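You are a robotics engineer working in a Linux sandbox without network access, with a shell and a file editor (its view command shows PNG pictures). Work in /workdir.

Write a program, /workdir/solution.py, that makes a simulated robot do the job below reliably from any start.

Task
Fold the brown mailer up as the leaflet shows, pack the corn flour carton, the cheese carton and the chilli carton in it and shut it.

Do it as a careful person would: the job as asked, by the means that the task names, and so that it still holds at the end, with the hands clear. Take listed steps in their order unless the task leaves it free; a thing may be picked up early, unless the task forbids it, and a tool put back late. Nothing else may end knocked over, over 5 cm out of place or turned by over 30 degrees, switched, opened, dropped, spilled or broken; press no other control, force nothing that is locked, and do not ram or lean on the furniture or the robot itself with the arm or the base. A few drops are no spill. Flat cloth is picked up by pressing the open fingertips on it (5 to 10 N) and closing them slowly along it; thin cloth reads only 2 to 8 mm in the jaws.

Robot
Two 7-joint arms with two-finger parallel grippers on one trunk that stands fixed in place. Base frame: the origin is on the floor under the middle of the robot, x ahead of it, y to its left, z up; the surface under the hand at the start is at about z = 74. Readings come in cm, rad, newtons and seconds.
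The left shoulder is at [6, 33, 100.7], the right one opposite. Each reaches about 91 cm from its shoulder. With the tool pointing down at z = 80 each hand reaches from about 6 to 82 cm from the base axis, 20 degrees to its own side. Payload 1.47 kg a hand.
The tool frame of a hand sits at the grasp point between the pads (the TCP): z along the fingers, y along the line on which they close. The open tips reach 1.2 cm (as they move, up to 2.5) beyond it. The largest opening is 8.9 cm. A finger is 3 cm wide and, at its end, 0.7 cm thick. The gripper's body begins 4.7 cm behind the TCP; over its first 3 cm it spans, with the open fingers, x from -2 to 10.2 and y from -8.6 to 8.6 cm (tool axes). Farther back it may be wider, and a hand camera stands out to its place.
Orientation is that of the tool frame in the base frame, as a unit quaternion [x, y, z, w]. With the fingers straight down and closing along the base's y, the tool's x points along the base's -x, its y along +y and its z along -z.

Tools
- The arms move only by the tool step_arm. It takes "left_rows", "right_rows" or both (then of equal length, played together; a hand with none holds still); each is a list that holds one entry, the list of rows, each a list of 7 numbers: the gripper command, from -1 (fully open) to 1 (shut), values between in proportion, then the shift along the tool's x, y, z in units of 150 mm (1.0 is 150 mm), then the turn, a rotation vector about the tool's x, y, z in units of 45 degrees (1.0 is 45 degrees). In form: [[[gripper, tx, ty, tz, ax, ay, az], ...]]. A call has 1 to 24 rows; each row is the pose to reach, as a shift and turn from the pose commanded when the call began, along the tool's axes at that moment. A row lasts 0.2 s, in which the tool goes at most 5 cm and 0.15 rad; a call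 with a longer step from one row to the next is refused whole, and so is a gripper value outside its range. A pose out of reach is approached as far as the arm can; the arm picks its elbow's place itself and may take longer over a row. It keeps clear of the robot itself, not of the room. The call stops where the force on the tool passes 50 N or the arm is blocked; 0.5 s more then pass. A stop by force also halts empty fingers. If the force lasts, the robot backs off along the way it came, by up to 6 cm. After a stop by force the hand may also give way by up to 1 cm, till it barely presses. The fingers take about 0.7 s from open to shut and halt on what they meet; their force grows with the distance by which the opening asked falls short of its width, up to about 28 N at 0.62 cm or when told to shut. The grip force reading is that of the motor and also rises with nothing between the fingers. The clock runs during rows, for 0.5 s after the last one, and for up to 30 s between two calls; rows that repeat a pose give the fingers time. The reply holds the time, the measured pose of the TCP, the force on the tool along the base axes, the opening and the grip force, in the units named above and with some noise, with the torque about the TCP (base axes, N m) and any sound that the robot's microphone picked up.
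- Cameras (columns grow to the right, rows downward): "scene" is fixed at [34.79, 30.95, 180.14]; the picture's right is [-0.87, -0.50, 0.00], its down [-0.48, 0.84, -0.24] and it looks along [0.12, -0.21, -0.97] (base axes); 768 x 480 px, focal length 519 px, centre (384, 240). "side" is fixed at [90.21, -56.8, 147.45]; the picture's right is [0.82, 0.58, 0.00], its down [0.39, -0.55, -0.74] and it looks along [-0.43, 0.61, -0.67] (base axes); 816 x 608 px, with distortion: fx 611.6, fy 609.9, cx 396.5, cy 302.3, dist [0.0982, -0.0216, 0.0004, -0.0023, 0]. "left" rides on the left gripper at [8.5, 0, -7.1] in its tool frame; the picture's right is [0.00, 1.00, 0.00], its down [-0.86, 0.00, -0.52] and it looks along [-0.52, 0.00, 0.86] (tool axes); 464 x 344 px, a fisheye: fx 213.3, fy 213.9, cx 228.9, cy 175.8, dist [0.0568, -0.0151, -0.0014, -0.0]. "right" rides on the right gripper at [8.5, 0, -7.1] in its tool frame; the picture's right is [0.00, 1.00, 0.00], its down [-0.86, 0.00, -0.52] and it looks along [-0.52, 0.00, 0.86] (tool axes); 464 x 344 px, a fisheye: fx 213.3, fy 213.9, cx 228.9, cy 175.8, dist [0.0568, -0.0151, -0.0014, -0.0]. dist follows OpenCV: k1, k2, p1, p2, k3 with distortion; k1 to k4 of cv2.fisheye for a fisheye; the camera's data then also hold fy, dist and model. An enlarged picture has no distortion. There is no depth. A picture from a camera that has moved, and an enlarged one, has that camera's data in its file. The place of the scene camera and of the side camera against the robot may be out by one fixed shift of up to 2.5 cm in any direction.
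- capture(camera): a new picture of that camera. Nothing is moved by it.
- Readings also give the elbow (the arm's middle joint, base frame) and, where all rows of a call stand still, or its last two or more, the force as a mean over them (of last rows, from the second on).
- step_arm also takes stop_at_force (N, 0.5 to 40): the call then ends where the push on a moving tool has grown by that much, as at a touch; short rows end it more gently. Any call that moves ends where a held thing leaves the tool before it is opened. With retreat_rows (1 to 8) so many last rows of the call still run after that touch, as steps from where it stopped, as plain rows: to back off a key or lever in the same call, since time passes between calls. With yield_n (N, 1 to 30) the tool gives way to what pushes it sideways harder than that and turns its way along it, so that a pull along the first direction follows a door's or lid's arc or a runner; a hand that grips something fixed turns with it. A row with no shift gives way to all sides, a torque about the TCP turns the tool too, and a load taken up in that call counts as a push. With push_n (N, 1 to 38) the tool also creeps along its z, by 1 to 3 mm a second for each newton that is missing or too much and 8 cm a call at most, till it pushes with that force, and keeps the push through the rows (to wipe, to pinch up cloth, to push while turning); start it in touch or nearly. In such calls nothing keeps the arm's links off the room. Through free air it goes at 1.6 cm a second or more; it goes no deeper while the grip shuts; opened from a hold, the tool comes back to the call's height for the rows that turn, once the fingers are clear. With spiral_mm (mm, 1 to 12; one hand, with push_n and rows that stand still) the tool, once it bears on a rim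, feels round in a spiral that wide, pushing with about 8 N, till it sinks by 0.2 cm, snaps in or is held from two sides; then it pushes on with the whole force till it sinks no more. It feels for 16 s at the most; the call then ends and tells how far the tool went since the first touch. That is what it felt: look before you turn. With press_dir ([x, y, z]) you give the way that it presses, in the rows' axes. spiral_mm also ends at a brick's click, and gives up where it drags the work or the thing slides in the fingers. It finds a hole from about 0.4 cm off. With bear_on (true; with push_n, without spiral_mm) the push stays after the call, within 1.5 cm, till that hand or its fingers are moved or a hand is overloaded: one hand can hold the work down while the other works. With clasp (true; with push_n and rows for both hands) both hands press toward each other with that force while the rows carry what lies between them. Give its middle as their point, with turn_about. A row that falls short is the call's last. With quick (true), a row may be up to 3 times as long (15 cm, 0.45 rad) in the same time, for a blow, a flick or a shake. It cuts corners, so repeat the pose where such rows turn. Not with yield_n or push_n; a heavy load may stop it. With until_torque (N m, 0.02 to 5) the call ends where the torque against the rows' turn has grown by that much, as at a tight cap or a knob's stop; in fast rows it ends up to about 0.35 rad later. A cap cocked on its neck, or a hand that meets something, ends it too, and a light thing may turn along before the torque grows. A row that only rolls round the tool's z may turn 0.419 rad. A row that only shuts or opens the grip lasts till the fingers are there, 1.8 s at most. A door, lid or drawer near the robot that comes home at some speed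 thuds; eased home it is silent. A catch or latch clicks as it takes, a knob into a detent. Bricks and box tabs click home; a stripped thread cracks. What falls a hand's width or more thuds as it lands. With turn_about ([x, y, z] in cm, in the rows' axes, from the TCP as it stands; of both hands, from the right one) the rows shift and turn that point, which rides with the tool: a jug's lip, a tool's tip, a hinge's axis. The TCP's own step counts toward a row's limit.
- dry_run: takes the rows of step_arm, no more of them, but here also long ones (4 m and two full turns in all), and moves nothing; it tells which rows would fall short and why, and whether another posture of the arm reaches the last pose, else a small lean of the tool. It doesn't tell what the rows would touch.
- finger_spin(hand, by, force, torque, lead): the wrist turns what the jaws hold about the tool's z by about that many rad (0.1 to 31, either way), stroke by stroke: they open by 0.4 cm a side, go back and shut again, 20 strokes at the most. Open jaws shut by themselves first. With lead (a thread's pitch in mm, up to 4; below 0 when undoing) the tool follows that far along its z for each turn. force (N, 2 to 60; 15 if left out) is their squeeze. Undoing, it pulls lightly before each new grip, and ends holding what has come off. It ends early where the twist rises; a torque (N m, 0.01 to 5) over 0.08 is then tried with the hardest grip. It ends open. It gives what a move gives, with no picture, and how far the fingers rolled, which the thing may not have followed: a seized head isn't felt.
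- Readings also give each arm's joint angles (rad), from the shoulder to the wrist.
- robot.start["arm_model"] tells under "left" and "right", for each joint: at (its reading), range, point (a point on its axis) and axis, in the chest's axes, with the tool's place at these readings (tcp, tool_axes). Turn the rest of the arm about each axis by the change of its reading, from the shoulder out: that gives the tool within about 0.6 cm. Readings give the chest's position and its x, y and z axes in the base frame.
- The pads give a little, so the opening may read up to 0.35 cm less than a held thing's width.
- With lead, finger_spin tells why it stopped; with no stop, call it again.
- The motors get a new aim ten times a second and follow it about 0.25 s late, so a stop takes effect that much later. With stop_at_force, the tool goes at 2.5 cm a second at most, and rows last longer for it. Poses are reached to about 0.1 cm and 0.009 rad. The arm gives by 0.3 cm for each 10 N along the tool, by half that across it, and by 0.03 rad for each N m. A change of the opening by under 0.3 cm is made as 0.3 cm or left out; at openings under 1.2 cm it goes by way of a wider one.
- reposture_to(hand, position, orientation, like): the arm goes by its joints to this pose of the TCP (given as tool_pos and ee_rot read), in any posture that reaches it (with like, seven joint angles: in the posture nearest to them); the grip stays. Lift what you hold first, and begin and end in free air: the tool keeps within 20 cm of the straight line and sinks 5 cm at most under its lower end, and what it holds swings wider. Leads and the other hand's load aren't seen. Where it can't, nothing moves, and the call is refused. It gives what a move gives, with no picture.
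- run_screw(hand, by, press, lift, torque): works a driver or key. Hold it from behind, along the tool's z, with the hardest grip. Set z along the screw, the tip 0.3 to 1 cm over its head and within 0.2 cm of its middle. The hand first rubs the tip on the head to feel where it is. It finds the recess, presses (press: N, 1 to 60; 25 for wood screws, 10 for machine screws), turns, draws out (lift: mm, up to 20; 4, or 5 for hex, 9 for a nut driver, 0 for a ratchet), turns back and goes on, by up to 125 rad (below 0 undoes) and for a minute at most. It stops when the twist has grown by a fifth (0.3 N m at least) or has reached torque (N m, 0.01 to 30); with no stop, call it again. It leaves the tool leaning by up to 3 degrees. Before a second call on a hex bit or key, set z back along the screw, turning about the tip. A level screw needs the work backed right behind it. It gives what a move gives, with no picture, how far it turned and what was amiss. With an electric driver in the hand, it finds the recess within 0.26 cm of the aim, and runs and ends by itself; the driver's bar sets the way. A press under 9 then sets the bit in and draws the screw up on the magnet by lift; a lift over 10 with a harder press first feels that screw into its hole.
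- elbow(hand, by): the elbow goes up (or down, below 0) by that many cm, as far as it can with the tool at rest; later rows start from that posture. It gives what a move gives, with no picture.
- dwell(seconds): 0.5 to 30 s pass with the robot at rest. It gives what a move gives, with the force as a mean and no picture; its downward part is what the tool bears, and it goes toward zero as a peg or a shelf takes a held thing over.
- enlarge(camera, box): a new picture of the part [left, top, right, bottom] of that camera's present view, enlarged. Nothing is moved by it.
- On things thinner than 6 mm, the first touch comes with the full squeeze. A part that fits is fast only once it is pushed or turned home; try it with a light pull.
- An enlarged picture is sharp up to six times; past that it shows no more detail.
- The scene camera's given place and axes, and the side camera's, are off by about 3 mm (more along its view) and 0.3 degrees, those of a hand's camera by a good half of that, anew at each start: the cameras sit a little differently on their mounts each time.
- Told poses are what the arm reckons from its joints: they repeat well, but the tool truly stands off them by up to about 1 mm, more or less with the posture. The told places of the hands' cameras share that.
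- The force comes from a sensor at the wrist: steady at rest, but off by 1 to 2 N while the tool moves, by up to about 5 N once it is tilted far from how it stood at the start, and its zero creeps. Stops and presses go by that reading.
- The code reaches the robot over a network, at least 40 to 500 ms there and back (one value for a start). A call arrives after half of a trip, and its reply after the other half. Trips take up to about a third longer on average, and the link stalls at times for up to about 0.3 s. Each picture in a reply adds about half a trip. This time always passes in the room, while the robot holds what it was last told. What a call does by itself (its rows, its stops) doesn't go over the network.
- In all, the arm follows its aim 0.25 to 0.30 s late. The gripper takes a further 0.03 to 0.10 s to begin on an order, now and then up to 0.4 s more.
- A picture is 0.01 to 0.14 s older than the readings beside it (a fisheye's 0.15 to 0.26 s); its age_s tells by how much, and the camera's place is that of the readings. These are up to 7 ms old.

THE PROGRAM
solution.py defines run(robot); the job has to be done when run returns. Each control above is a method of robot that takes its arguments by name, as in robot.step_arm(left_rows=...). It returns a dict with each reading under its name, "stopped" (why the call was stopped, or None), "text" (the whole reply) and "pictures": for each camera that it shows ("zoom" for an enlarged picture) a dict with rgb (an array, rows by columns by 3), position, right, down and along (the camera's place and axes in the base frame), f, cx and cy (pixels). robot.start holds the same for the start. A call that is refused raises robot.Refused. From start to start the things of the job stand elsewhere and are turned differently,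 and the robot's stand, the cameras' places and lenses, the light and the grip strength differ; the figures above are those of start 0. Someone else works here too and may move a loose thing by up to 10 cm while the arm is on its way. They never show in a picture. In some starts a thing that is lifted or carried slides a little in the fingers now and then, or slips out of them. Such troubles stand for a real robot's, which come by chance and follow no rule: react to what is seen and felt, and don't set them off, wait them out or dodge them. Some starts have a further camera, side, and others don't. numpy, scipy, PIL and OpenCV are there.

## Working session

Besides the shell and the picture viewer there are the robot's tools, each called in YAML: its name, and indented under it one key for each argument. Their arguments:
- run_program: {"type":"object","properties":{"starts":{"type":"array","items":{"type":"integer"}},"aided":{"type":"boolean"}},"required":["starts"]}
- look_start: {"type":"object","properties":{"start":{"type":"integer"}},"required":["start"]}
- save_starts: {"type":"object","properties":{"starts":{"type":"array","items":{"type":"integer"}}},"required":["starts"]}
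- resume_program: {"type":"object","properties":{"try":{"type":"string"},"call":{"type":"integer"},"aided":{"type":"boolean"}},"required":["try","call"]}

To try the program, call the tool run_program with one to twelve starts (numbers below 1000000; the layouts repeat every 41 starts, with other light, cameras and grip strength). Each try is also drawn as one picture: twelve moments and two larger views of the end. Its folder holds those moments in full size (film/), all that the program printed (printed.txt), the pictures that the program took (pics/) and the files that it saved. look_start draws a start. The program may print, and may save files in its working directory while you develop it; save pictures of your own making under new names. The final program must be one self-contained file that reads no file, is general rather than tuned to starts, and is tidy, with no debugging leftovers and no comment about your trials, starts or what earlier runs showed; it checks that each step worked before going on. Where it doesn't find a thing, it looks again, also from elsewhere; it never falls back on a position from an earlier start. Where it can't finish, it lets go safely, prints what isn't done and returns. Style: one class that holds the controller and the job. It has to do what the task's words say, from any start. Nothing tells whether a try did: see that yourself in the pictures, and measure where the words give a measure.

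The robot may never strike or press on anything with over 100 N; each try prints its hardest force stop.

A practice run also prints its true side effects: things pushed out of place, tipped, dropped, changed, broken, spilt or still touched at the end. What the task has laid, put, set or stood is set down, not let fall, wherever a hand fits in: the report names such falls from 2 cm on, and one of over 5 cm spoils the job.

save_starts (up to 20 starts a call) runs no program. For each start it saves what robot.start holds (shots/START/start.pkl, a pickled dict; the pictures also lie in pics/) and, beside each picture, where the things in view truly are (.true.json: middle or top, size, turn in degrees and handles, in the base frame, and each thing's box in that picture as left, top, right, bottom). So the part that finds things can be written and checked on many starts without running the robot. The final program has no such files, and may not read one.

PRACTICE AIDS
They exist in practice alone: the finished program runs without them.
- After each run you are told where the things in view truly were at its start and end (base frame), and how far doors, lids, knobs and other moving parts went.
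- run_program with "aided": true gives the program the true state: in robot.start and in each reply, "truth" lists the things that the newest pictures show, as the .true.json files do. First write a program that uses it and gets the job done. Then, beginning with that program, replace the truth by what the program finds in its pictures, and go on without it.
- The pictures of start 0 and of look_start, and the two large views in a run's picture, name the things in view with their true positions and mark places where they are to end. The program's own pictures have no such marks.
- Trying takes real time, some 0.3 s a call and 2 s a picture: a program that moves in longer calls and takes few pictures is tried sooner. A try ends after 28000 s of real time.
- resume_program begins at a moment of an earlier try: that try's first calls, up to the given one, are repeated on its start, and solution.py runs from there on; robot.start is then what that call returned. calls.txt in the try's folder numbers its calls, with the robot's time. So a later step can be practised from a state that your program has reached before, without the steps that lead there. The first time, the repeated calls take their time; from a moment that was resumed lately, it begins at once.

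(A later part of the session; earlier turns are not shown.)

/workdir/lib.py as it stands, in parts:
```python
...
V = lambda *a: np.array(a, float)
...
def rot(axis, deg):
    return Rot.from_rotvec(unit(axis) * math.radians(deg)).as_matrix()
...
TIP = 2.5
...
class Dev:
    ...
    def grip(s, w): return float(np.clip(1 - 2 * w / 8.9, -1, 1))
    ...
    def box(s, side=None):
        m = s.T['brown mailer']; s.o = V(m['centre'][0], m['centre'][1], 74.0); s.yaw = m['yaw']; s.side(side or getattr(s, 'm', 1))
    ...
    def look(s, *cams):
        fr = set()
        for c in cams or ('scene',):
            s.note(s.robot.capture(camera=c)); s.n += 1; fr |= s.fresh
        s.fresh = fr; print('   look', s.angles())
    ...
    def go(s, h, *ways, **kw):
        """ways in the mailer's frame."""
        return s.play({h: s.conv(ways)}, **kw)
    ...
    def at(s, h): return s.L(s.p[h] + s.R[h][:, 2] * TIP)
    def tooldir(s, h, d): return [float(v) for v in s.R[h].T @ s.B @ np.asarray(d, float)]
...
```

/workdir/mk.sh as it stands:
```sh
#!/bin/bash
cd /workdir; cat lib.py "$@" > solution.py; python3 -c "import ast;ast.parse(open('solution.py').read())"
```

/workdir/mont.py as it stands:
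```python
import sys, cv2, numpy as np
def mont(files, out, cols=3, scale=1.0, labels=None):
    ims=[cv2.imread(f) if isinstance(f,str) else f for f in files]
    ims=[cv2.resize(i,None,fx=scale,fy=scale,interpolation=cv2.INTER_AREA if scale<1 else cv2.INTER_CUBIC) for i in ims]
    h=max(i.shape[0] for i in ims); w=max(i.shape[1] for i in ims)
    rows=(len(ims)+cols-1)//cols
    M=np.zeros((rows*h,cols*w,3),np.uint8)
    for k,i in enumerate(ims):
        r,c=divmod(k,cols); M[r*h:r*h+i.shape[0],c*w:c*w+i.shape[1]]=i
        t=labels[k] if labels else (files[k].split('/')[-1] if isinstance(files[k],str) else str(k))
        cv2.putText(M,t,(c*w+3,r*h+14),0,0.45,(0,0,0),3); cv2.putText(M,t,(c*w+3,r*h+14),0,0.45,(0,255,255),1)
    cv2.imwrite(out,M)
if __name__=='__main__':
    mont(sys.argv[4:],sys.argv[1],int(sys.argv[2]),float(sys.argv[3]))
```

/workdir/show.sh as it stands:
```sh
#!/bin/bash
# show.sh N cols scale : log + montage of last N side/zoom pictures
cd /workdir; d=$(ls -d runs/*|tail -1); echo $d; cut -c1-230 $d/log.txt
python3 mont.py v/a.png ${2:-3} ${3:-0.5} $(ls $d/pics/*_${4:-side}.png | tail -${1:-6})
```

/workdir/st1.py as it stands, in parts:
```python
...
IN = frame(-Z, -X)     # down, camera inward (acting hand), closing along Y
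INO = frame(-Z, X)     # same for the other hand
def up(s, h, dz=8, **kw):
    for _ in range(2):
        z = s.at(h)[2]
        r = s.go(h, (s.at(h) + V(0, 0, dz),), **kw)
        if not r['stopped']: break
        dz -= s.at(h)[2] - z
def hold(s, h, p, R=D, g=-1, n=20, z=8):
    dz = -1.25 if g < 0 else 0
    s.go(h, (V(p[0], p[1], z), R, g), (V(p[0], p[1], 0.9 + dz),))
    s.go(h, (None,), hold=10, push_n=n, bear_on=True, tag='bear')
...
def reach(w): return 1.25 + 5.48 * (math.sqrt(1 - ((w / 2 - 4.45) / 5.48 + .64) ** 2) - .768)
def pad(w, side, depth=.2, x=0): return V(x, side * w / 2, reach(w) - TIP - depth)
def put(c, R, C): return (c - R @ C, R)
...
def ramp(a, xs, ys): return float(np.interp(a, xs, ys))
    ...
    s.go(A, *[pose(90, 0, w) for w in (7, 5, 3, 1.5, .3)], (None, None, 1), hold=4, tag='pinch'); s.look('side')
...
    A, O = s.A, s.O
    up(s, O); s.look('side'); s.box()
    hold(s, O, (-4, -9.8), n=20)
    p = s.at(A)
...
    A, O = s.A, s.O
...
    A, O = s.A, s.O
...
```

View /workdir/v/a.png

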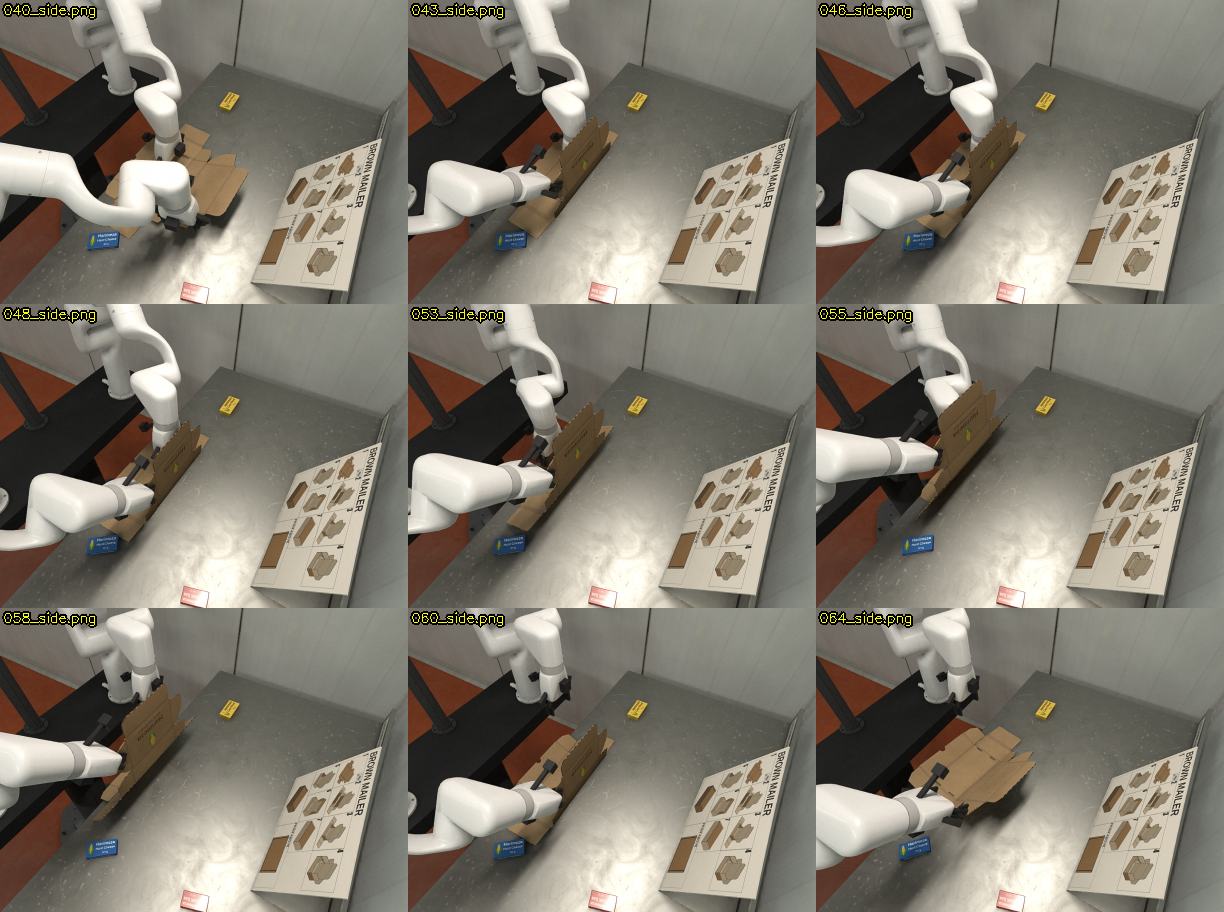

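```bash
cd /workdir
python3 - <<'E'
t=open('st1.py').read()
a=t.index("def lever_front(")
t=t[:a]+'''def press(s, h, p, R, g=-1, n=20, z=8):
    """fingertips down on the card at p, whatever the tilt"""
    w = (1 - g) * 4.45
    low = min((R @ V(x, y * (w / 2 + .65), reach(w) - TIP))[2] for x in (-1.5, 1.5) for y in (-1, 1))
    s.go(h, (V(p[0], p[1], z), R, g), (V(p[0], p[1], .8 - low),))
    s.go(h, (None,), hold=10, push_n=n, bear_on=True, press_dir=s.tooldir(h, -Z), tag='bear')
def lever_front(s, end=62):
    A, O = s.A, s.O
    up(s, O); s.look('side'); s.box()
    hold(s, O, (-4, -9.8), n=20)
    p = s.at(A)
    way = lambda aa: [(p + (rot(X, a) @ Y - Y) * 12.6,) for a in aa]
    s.go(A, *way(np.linspace(0, end, 13)[1:]), speed=12, hold=2, tag='lever')
    s.go(A, *way(np.linspace(end, 28, 7)[1:]), speed=12, tag='back')
    s.go(O, (s.at(O) + V(-1, -4, 6),), (s.at(O) + V(-12, -2, 14),), tag='off')
    s.go(A, *way((20, 10, 0)), speed=8, hold=2, tag='down'); s.look('side'); s.box()
def back_over(s, end=135):
    A, O = s.A, s.O
    s.go(O, (V(-20, -4, 14), INO))
    press(s, O, (-19.5, 0), rot(Y, -35) @ INO, n=22)
    R = rot(Y, 45) @ IN
    def pose(a, w=8.9): return put(V(13, 6.4, .15) + rot(X, a) @ V(0, 13, -.15), R, pad(w, 1, 0, -1.4)) + (s.grip(w),)
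    s.go(A, *[pose(90, w) for w in (1.5, 3, 5, 7, 8.9)], hold=1)
    s.go(A, *[pose(a) for a in np.linspace(90, end, 10)[1:]], speed=10, hold=3, tag='over'); s.look('side')
    s.go(A, *[pose(a) for a in np.linspace(end, 62, 10)[1:]], speed=15)
    s.go(A, (s.at(A) + V(8, 0, 6),)); s.look('side')
    up(s, O, 10); s.look('side'); s.box()
def front_over(s, end=135):
    A, O = s.A, s.O
    s.go(A, (V(22, -6, 16), IN), (V(9, -15, 10), D, 1))
    s.go(O, (V(-14, 0, 14), D)); press(s, O, (-5.5, 1.8), D, n=22, z=12)
    def pose(a, off=0):
        R = rot(X, ramp(a, (30, 100), (12, 0))) @ D
        c = V(7.3, -6.4, .15) + rot(-X, a) @ V(0, -ramp(a, (30, 70, 100), (6.3, 6.0, 4.8)) - off, -.15)
        return put(c, R, V(-1.55, 0, -ramp(a, (30, 70, 95), (2.2, 1.5, 0))))
    s.go(A, pose(28, 1.5))
    for part in (range(30, 61, 6), range(66, 91, 6), np.linspace(96, end, 7)):
        s.go(A, *[pose(a) for a in part], speed=6, hold=3, tag='front'); s.look('side')
    s.go(A, *[pose(a) for a in np.linspace(end, 70, 8)[1:]], (pose(65, 1)[0] + 4 * Z,), speed=10); s.look('side')
'''
open('st1.py','w').write(t)
E
cat > e3.py <<'E'
def run(robot):
    s = Dev(robot); s.look('scene'); s.box(1); A = s.A
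    lever_front(s)
    back_over(s)
    front_over(s)
E
./mk.sh st1.py e3.py
```

```text
(no output)
```

resume_program:
  try: "028_start6"
  call: 36
  aided: true

```text
start 6: the program ran to its end; ended at 122 s after 34 calls; force stops 0; side effects: tb box is still touched; picture: runs/029_start6/film.png
truly, at the start (base frame, cm): brown mailer middle [51.4, 10.6, 74.1], turned -93.0 degrees; corn flour carton middle [52.4, 47.3, 75.0], turned 92.0 degrees; brown mailer inside top [51.8, 10.6, 74.3], turned -93.0 degrees; cheese carton middle [47.2, -25.0, 74.9], turned 36.0 degrees; chilli carton middle [69.6, -19.0, 74.9], turned -163.0 degrees; brown mailer right inner wall middle [50.3, -10.6, 74.1], turned to 0.0 degrees (shut 90.0, open 0.0); brown mailer right wall top middle [50.5, -7.1, 74.1], turned to 0.0 degrees (shut 90.0, open 0.0); brown mailer left front ear middle [42.6, 24.4, 74.1], turned to -0.0 degrees (shut 90.0, open 0.0); brown mailer right outer wall middle [50.7, -3.5, 74.1], turned to 0.0 degrees (shut 90.0, open 0.0); brown mailer right back ear middle [60.2, -3.3, 74.1], turned to 0.0 degrees (shut 90.0, open 0.0); brown mailer left outer wall middle [52.2, 24.7, 74.1], turned to 0.0 degrees (shut 90.0, open 0.0); brown mailer left wall top middle [52.4, 28.2, 74.1], turned to 0.0 degrees (shut 90.0, open 0.0); brown mailer left inner wall middle [52.6, 31.8, 74.1], turned to 0.0 degrees (shut 90.0, open 0.0); brown mailer front wall middle [41.8, 11.1, 74.1], turned to 0.0 degrees (shut 90.0, open 0.0); brown mailer right front ear middle [41.2, -2.3, 74.1], turned to -0.0 degrees (shut 90.0, open 0.0); brown mailer right lid wing middle [70.0, -2.6, 74.1], turned to 0.0 degrees (shut 90.0, open 0.0)
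truly, at the end (base frame, cm): brown mailer middle [46.8, 3.3, 74.1], turned -91.0 degrees; corn flour carton middle [52.4, 47.3, 75.0], turned 92.0 degrees; brown mailer inside top [47.2, 3.3, 74.3], turned -91.0 degrees; cheese carton middle [46.7, -25.7, 74.9], turned 37.0 degrees; chilli carton middle [77.6, -24.1, 74.9], turned -162.0 degrees; brown mailer back wall middle [54.8, 3.2, 77.0], turned to 60.6 degrees (shut 90.0, open 0.0); brown mailer left outer wall middle [47.1, 17.4, 74.2], turned to 0.0 degrees (shut 90.0, open 0.0); brown mailer left back ear middle [55.0, 16.6, 76.9], turned to 0.0 degrees (shut 90.0, open 0.0); brown mailer front wall middle [39.1, 3.5, 77.1], turned to 65.4 degrees (shut 90.0, open 0.0); brown mailer right front ear middle [38.9, -9.9, 77.0], turned to 0.0 degrees (shut 90.0, open 0.0); brown mailer left front ear middle [39.4, 16.8, 77.0], turned to 0.2 degrees (shut 90.0, open 0.0); brown mailer left wall top middle [47.1, 21.0, 74.2], turned to -0.2 degrees (shut 90.0, open 0.0); brown mailer lid middle [59.4, 3.1, 85.3], turned to 0.9 degrees (shut 90.0, open 0.0); brown mailer left inner wall middle [47.2, 24.5, 74.2], turned to 0.2 degrees (shut 90.0, open 0.0); brown mailer left lid wing middle [59.7, 15.2, 85.4], turned to 0.0 degrees (shut 90.0, open 0.0); brown mailer right outer wall middle [46.6, -10.8, 74.2], turned to 0.3 degrees (shut 90.0, open 0.0)
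truly, parts that move: brown mailer right inner wall turns from 90 (shut) to 0 (open) degrees: 0 at the start, 0 to 1.3 on the way, 1.3 at the end; brown mailer right wall top turns from 90 (shut) to 0 (open) degrees: 0 at the start, -0.1 to 1.2 on the way, 1.1 at the end; brown mailer left front ear turns from 90 (shut) to 0 (open) degrees: -0 at the start, -0 to 0.2 on the way, 0.2 at the end; brown mailer right outer wall turns from 90 (shut) to 0 (open) degrees: 0 at the start, 0 to 0.7 on the way, 0.3 at the end; brown mailer right back ear turns from 90 (shut) to 0 (open) degrees: 0 at the start, -0.2 to 0 on the way, -0.2 at the end; brown mailer left outer wall turns from 90 (shut) to 0 (open) degrees: 0 at the start, -0.7 to 0.6 on the way, 0 at the end; brown mailer left wall top turns from 90 (shut) to 0 (open) degrees: 0 at the start, -0.2 to 0.3 on the way, -0.2 at the end; brown mailer left inner wall turns from 90 (shut) to 0 (open) degrees: 0 at the start, 0 to 0.5 on the way, 0.2 at the end
```

```bash
cd /workdir; ./show.sh 6
```

```text
runs/029_start6
   look M[47.6, 3.4, 74.1] y-92.0 t0 BW=88 L=3
  !! short left [48.4   8.19 83.39] [48.26, 8.38, 82.27]
   look M[47.2, 3.4, 74.2] y-91.0 t0 BW=86 L=3
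#5 bear t=69.8 l:[-3.92 -9.74 -1.04] F[-3.8 -5.7 19.7] w8.91 r:[11.57  6.8  13.94] F[-0.4  1.2  1.3] w0.33   
#6 lever t=73.2 l:[-3.9  -9.69 -1.03] F[-3.9 -5.9 19.4] w8.91 r:[11.61  0.08 24.98] F[-1.8 -0.4 -6.7] w0.29   
#7 back t=75.0 l:[-3.85 -9.61 -1.03] F[-2.8 -5.2 20.6] w8.91 r:[11.59  5.36 19.89] F[-0.9  1.   0. ] w0.33   
#8 off t=77.0 l:[-16.03 -11.73  12.11] F[ 0.1 -0.1  0. ] w8.89 r:[11.64  5.32 19.86] F[ 0.2  0.3 -0.7] w0.33   
#9 down t=79.2 l:[-16.   -11.72  12.11] F[ 0.2 -0.3  0. ] w8.89 r:[11.63  6.73 14.04] F[0.1 0.6 0.6] w0.33   
   look M[46.5, 3.4, 74.2] y-92.0 t1 BW=81 LOW=0 L=7 RIW=1 RLW=-1 ROW=1 RWT=1
#13 bear t=87.1 l:[-19.63   0.1    0.02] F[ 0.2 -7.1 23.6] w8.91 r:[11.48  7.58 14.02] F[-0.4  0.1 -1.4] w0.33   
#15 over t=91.8 l:[-19.62   0.1    0.02] F[-0.3 -5.4 22.8] w8.91 r:[11.15 -7.29  9.59] F[0.1 0.2 0.8] w8.89   
   look M[46.5, 3.4, 74.2] y-92.0 t0 L=5 RLW=6
   look M[46.5, 3.4, 74.2] y-92.0 t0 RIW=1 RLW=2 RWT=1
   look M[46.5, 3.4, 74.1] y-92.0 t0 RIW=1 RLW=2 RWT=1
#25 bear t=109.6 l:[-5.37  1.7  -1.04] F[-2.5 -7.3 21.4] w8.91 r:[  9.04 -15.15  10.06] F[ 0.2 -0.2 -0.5]   
#27 front t=113.4 l:[-5.32  1.92 -1.04] F[-2.1 -4.4 21.4] w8.91 r:[  7.37 -11.21   3.44] F[ 2.2 -5.   0.6]   
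   look M[46.8, 3.4, 74.1] y-91.0 t0 BW=61 FW=54 L=1
#29 front t=115.7 l:[-5.32  1.96 -1.05] F[-2.  -3.8 21.2] w8.91 r:[ 7.35 -8.47  4.93] F[ 0.9 -3.1 -0.9]   
   look M[46.8, 3.3, 74.1] y-91.0 t0 BW=61 FW=82 L=1 RWT=1
#31 front t=118.4 l:[-5.32  1.96 -1.05] F[-1.9 -3.8 21.1] w8.91 r:[ 7.18 -4.82  3.86] F[-0.3 -2.3  2.8]   
   look M[46.8, 3.3, 74.1] y-91.0 t0 BW=61 FW=126 L=1 RWT=1
   look M[46.8, 3.3, 74.1] y-91.0 t0 BW=61 FW=65 L=1
```

View /workdir/v/a.png

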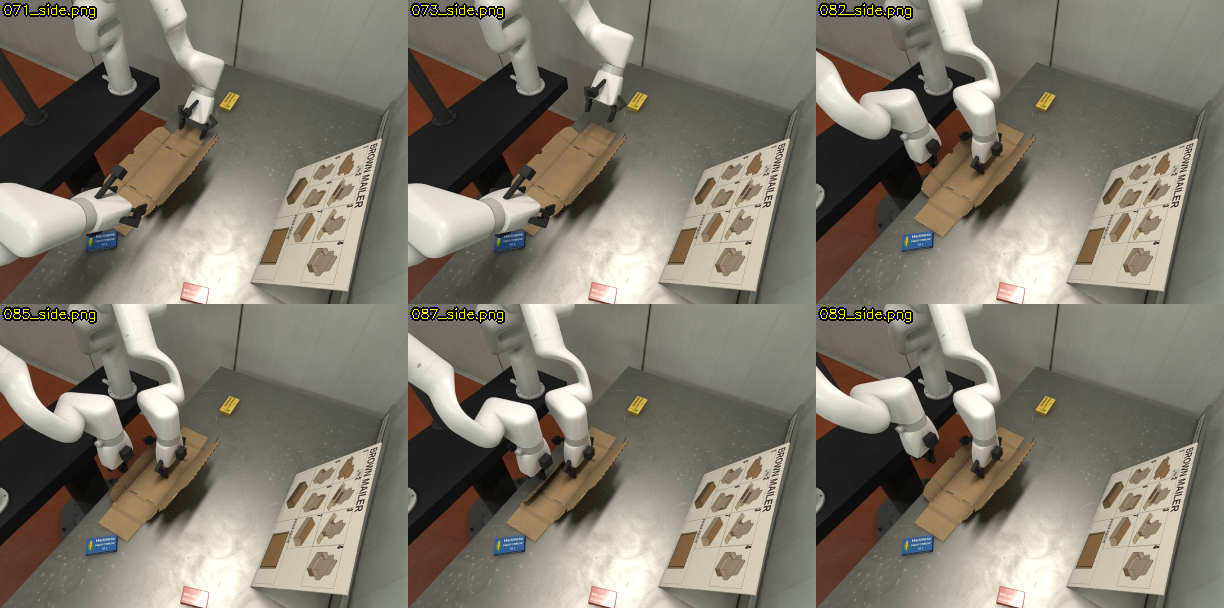

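```bash
cd /workdir; ls; cat lib.py; cat st1.py; cat e3.py; cat mk.sh show.sh
```

```text
boxview.py
cam.py
e1.py
e2.py
e3.py
lib.py
mk.sh
mont.py
pics
runs
shots
show.sh
solution.py
st1.py
start0
v
import numpy as np, cv2, math, time, pickle
from scipy.spatial.transform import Rotation as Rot
np.set_printoptions(precision=2, suppress=True, linewidth=200)
V = lambda *a: np.array(a, float)
def unit(v):
    v = np.asarray(v, float); return v / np.linalg.norm(v)
def rot(axis, deg):
    return Rot.from_rotvec(unit(axis) * math.radians(deg)).as_matrix()
X, Y, Z = np.eye(3)
def frame(z, x):
    z = unit(z); x = unit(np.asarray(x, float) - z * (z @ np.asarray(x, float)))
    return np.column_stack([x, np.cross(z, x), z])
TIP = 2.5
_LOG = open('log.txt', 'w', buffering=1)
_print = print
def print(*a): _print(*a, file=_LOG)
class Dev:
    def __init__(s, robot):
        s.robot = robot; s.r = robot.start; s.T = {}
        s.p, s.R, s.g = {}, {}, {}
        for h in ('left', 'right'):
            s.sync(h); w = s.r[h + '_width']; s.g[h] = 1.0 if w < 0.6 else s.grip(w)
        s.note(s.r); s.n = 0
    def grip(s, w): return float(np.clip(1 - 2 * w / 8.9, -1, 1))
    def sync(s, h):
        s.p[h] = np.array(s.r[h + '_tool_pos'], float); s.R[h] = Rot.from_quat(s.r[h + '_ee_rot']).as_matrix()
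    def note(s, r):
        s.fresh = set()
        for t in r.get('truth') or []:
            s.T[t['name'].replace('brown mailer ', '')] = t; s.fresh.add(t['name'].replace('brown mailer ', ''))
        if 'left_tool_pos' in r: s.r = r
    def box(s, side=None):
        m = s.T['brown mailer']; s.o = V(m['centre'][0], m['centre'][1], 74.0); s.yaw = m['yaw']; s.side(side or getattr(s, 'm', 1))
    def side(s, m):
        s.m = m; s.B = rot(Z, s.yaw) @ np.diag([m, 1., 1]); s.A, s.O = ('right', 'left')[::m]
    def W(s, p): return s.o + s.B @ np.asarray(p, float)
    def L(s, p): return s.B.T @ (np.asarray(p, float) - s.o)
    def angles(s):
        ab = lambda n: ''.join(w[0] for w in n.split()).upper()
        m = s.T['brown mailer']
        return f"M{m['centre']} y{m['yaw']} t{m['tilt']} " + ' '.join(f"{ab(n)}={t['now']:.0f}" for n, t in sorted(s.T.items()) if 'now' in t and n in s.fresh and abs(t['now'])>0.4)
    def look(s, *cams):
        fr = set()
        for c in cams or ('scene',):
            s.note(s.robot.capture(camera=c)); s.n += 1; fr |= s.fresh
        s.fresh = fr; print('   look', s.angles())
    def tip(s, h):
        R = Rot.from_quat(s.r[h + '_ee_rot']).as_matrix()
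        return np.array(s.r[h + '_tool_pos']) + R[:, 2] * TIP
    def play(s, ways, speed=20.0, turn=0.13, hold=0, tag='', **opt):
        """ways: hand -> list of (tip position, R, grip); lists of equal length."""
        n = len(next(iter(ways.values()))); seq = {h: [] for h in ways}
        cur = {h: (s.p[h] + s.R[h][:, 2] * TIP, s.R[h], s.g[h]) for h in ways}
        for k in range(n):
            m = 1; nxt = {}
            for h in ways:
                p, R, g = ways[h][k]; p0, R0, g0 = cur[h]
                nxt[h] = (p0 if p is None else np.asarray(p, float), R0 if R is None else R, g0 if g is None else g)
                a = Rot.from_matrix(R0.T @ nxt[h][1]).magnitude()
                m = max(m, math.ceil(np.linalg.norm(nxt[h][0] - p0) / min(speed * .2, 4.4) - 1e-6), math.ceil(a / turn - 1e-6))
            for h in ways:
                p0, R0, g0 = cur[h]; p, R, g = nxt[h]; w = Rot.from_matrix(R0.T @ R).as_rotvec()
                for i in range(1, m + 1):
                    Ri = R0 @ Rot.from_rotvec(w * i / m).as_matrix()
                    seq[h].append((p0 + (p - p0) * i / m - Ri[:, 2] * TIP, Ri, g0 + (g - g0) * i / m))
            cur = nxt
        for h in ways: seq[h] += [seq[h][-1]] * hold
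        N = len(seq[h])
        for a in range(0, N, 24):
            kw = {}
            for h in ways:
                kw[h + '_rows'] = [[[float(g), *map(float, s.R[h].T @ (p - s.p[h]) / 15), *map(float, Rot.from_matrix(s.R[h].T @ R).as_rotvec() / (math.pi / 4))] for p, R, g in seq[h][a:a + 24]]]
            r = s.robot.step_arm(**kw, **opt); s.note(r); s.n += 1
            for h in ways:
                s.p[h], s.R[h], s.g[h] = seq[h][a:a + 24][-1]
                if r['stopped'] or 'push_n' in opt or 'yield_n' in opt: s.sync(h)
                elif np.linalg.norm(s.p[h] - r[h + '_tool_pos']) > 1.0:
                    print('  !! short', h, s.p[h], r[h + '_tool_pos']); s.sync(h)
            if r['stopped']:
                s.sync('left'); s.sync('right'); break
        extra = [l for l in r['text'].split('\n') if not l.startswith(('left_', 'right_', 'chest', 'time_s', 'left joints', 'right joints', 'stopped'))]
        if tag or r['stopped'] or extra:
            print(f"#{s.n} {tag} t={r['time_s']}", *[f"{h[0]}:{s.L(s.tip(h))} F{(s.B.T @ r[h + "_force"]).round(1)}" + (f" w{r[h + "_width"]}" if r[h + "_width"] > .05 else "") for h in ("left", "right")], (r['stopped'] or '')[:75], extra or '', "")
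        return r
    def go(s, h, *ways, **kw):
        """ways in the mailer's frame."""
        return s.play({h: s.conv(ways)}, **kw)
    def conv(s, ways):
        out = []
        for w in ways:
            w = tuple(w) + (None,) * (3 - len(w))
            out.append((None if w[0] is None else s.W(w[0]), None if w[1] is None else s.B @ w[1] @ np.diag([1., s.m, 1]), w[2]))
        return out
    def both(s, l, r, **kw):
        return s.play({s.O: s.conv(l), s.A: s.conv(r)}, **kw)
    def zoom(s, cam, P, half):
        c = s.robot.start['pictures'].get(cam) or s.robot.capture(camera=cam)['pictures'][cam]
        d = np.asarray(P) - c['position']; z = d @ c['along']; u = c['cx'] + c['f'] * (d @ c['right']) / z; v = c['cy'] + c['f'] * (d @ c['down']) / z
        k = half * c['f'] / z; H, W_ = c['rgb'].shape[:2]
        r = s.robot.enlarge(camera=cam, box=[int(max(0, u - k * W_ / H)), int(max(0, v - k)), int(min(W_, u + k * W_ / H)), int(min(H, v + k))]); s.note(r); s.n += 1; return r
    def F(s, h): return s.B.T @ s.r[h + '_force']
    def at(s, h): return s.L(s.p[h] + s.R[h][:, 2] * TIP)
    def tooldir(s, h, d): return [float(v) for v in s.R[h].T @ s.B @ np.asarray(d, float)]
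    def repose(s, h, p, R, like=None):
        R = s.B @ R @ np.diag([1., s.m, 1]); kw = {} if like is None else {'like': list(like)}
        r = s.robot.reposture_to(hand=h, position=[float(v) for v in s.W(p) - R[:, 2] * TIP], orientation=[float(v) for v in Rot.from_matrix(R).as_quat()], **kw)
        s.note(r); s.sync(h); s.n += 1; print('repose', h, r['time_s'], r[h + '_joint angles'], r['stopped'])
D = frame(-Z, -Y)      # down, camera toward robot, closing along X
IN = frame(-Z, -X)     # down, camera inward (acting hand), closing along Y
INO = frame(-Z, X)     # same for the other hand
def up(s, h, dz=8, **kw):
    for _ in range(2):
        z = s.at(h)[2]
        r = s.go(h, (s.at(h) + V(0, 0, dz),), **kw)
        if not r['stopped']: break
        dz -= s.at(h)[2] - z
def hold(s, h, p, R=D, g=-1, n=20, z=8):
    dz = -1.25 if g < 0 else 0
    s.go(h, (V(p[0], p[1], z), R, g), (V(p[0], p[1], 0.9 + dz),))
    s.go(h, (None,), hold=10, push_n=n, bear_on=True, tag='bear')
def drag(s, x, y=0, yaw=-90):
    for it in range(3):
        s.look('scene'); s.box(1)
        dy = (yaw - s.yaw + 180) % 360 - 180; d = V(x, y, 74) - s.o
        if abs(dy) < 2 and np.linalg.norm(d) < 1: break
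        s.both([(V(-14, 0, 8), D, -1), (V(-14, 0, -.4),)], [(V(14, 0, 8), D, -1), (V(14, 0, -.4),)])
        s.both([(None,)], [(None,)], hold=6, push_n=10, tag='press')
        Q = rot(Z, dy); d = s.B.T @ d
        s.both([(Q @ s.at('left') + d, Q @ D)], [(Q @ s.at('right') + d, Q @ D)], push_n=10, speed=6, hold=1, tag='drag')
        for _ in range(2):
            r = s.both([(s.at('left') * V(1, 1, 0) + V(-3, 0, 10),)], [(s.at('right') * V(1, 1, 0) + V(3, 0, 10),)])
            if not r['stopped']: break
AWAY = frame(-Z, Y)
def reach(w): return 1.25 + 5.48 * (math.sqrt(1 - ((w / 2 - 4.45) / 5.48 + .64) ** 2) - .768)
def pad(w, side, depth=.2, x=0): return V(x, side * w / 2, reach(w) - TIP - depth)
def put(c, R, C): return (c - R @ C, R)
def peel(s, N=7, angles=(12, 24, 36, 48)):
    A = s.A; E = rot(Z, -19.5); n = E @ Y; C = pad(8.9, 1, x=1.35); e = V(12.4, 23.7, 0) - E @ X * 1.35
    R = E @ rot(Z, 2) @ rot(X, -3.5) @ IN
    s.go(A, put(e + n + 4 * Z, R, C) + (-1,), put(e + n + .9 * Z, R, C), hold=3)
    f0 = s.F(A)
    s.go(A, put(e + n - .3 * Z, R, C), speed=1, stop_at_force=2)
    e[2] = (s.at(A) + R @ C)[2] - .02; d = .4
    while d > -1.2:
        s.go(A, put(e + d * n, R, C), hold=3); f = (s.F(A) - f0) @ n
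        if f > N - 1.2: break
        d -= .2 if f < 2 else .15
    print('  engaged', d, f)
    e += d * n; H = V(0, 6.4, e[2]); a0 = 0
    for a1 in angles:
        s.go(A, *[put(H + rot(X, a) @ (e - H - Y * .15 * min(1, a / 12)), R, C) for a in np.linspace(a0, a1, 7)[1:]], hold=3); a0 = a1
        f = (rot(X, a1) @ E).T @ (s.F(A) - f0); print(f'  a={a1:.0f} N={f[1]:.1f} T={-f[2]:.1f} fx={f[0]:.1f}')
        if f[1] < 1: break
    s.go(A, (s.at(A) + V(0, 2, 2),))
    return f[1] >= 1
def ramp(a, xs, ys): return float(np.interp(a, xs, ys))
def shove(s, h, dx, dy=0):
    s.go(h, (s.at(h) + V(dx, dy, 0),), push_n=10, speed=6, hold=1, tag='shove')
def raise_lid(s):
    A = s.A; r = 17.5
    def pose(a, off=0, w=8.9):
        k = ramp(a, (25, 75), (0, 1))
        R = rot(Z, 17 * (1 - k)) @ rot(Y, 45 * k) @ IN
        c = V(11.8 + 2.4 * k, 6.4, .15) + rot(X, a) @ Y * (r + off - 1.3 * k)
        return put(c, R, pad(w, 1, 2.7 + .7 * k, 1.5 * (1 - k))) + (s.grip(w),)
    p = pose(11, 1.2)
    s.go(A, (p[0] + 6 * Z,) + p[1:], p, hold=3); f0 = s.F(A); r += .6
    while r > 16.2:
        s.go(A, pose(11), hold=3); f = (s.F(A) - f0)[1]
        if f > 2.5: break
        r -= .2
    print('  r', r, f)
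    for part in ((14, 17, 20, 25, 30), range(35, 91, 5)):
        s.go(A, *[pose(a) for a in part], speed=12, hold=2, tag='lid'); s.look('side')
    s.go(A, *[pose(90, 0, w) for w in (7, 5, 3, 1.5, .3)], (None, None, 1), hold=4, tag='pinch'); s.look('side')
def press(s, h, p, R, g=-1, n=20, z=8):
    """fingertips down on the card at p, whatever the tilt"""
    w = (1 - g) * 4.45
    low = min((R @ V(x, y * (w / 2 + .65), reach(w) - TIP))[2] for x in (-1.5, 1.5) for y in (-1, 1))
    s.go(h, (V(p[0], p[1], z), R, g), (V(p[0], p[1], .8 - low),))
    s.go(h, (None,), hold=10, push_n=n, bear_on=True, press_dir=s.tooldir(h, -Z), tag='bear')
def lever_front(s, end=62):
    A, O = s.A, s.O
    up(s, O); s.look('side'); s.box()
    hold(s, O, (-4, -9.8), n=20)
    p = s.at(A)
    way = lambda aa: [(p + (rot(X, a) @ Y - Y) * 12.6,) for a in aa]
    s.go(A, *way(np.linspace(0, end, 13)[1:]), speed=12, hold=2, tag='lever')
    s.go(A, *way(np.linspace(end, 28, 7)[1:]), speed=12, tag='back')
    s.go(O, (s.at(O) + V(-1, -4, 6),), (s.at(O) + V(-12, -2, 14),), tag='off')
    s.go(A, *way((20, 10, 0)), speed=8, hold=2, tag='down'); s.look('side'); s.box()
def back_over(s, end=135):
    A, O = s.A, s.O
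    s.go(O, (V(-20, -4, 14), INO))
    press(s, O, (-19.5, 0), rot(Y, -35) @ INO, n=22)
    R = rot(Y, 45) @ IN
    def pose(a, w=8.9): return put(V(13, 6.4, .15) + rot(X, a) @ V(0, 13, -.15), R, pad(w, 1, 0, -1.4)) + (s.grip(w),)
    s.go(A, *[pose(90, w) for w in (1.5, 3, 5, 7, 8.9)], hold=1)
    s.go(A, *[pose(a) for a in np.linspace(90, end, 10)[1:]], speed=10, hold=3, tag='over'); s.look('side')
    s.go(A, *[pose(a) for a in np.linspace(end, 62, 10)[1:]], speed=15)
    s.go(A, (s.at(A) + V(8, 0, 6),)); s.look('side')
    up(s, O, 10); s.look('side'); s.box()
def front_over(s, end=135):
    A, O = s.A, s.O
    s.go(A, (V(22, -6, 16), IN), (V(9, -15, 10), D, 1))
    s.go(O, (V(-14, 0, 14), D)); press(s, O, (-5.5, 1.8), D, n=22, z=12)
    def pose(a, off=0):
        R = rot(X, ramp(a, (30, 100), (12, 0))) @ D
        c = V(7.3, -6.4, .15) + rot(-X, a) @ V(0, -ramp(a, (30, 70, 100), (6.3, 6.0, 4.8)) - off, -.15)
        return put(c, R, V(-1.55, 0, -ramp(a, (30, 70, 95), (2.2, 1.5, 0))))
    s.go(A, pose(28, 1.5))
    for part in (range(30, 61, 6), range(66, 91, 6), np.linspace(96, end, 7)):
        s.go(A, *[pose(a) for a in part], speed=6, hold=3, tag='front'); s.look('side')
    s.go(A, *[pose(a) for a in np.linspace(end, 70, 8)[1:]], (pose(65, 1)[0] + 4 * Z,), speed=10); s.look('side')
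def run(robot):
    s = Dev(robot); s.look('scene'); s.box(1); A = s.A
    lever_front(s)
    back_over(s)
    front_over(s)
#!/bin/bash
cd /workdir; cat lib.py "$@" > solution.py; python3 -c "import ast;ast.parse(open('solution.py').read())"
#!/bin/bash
# show.sh N cols scale : log + montage of last N side/zoom pictures
cd /workdir; d=$(ls -d runs/*|tail -1); echo $d; cut -c1-230 $d/log.txt
python3 mont.py v/a.png ${2:-3} ${3:-0.5} $(ls $d/pics/*_${4:-side}.png | tail -${1:-6})
```

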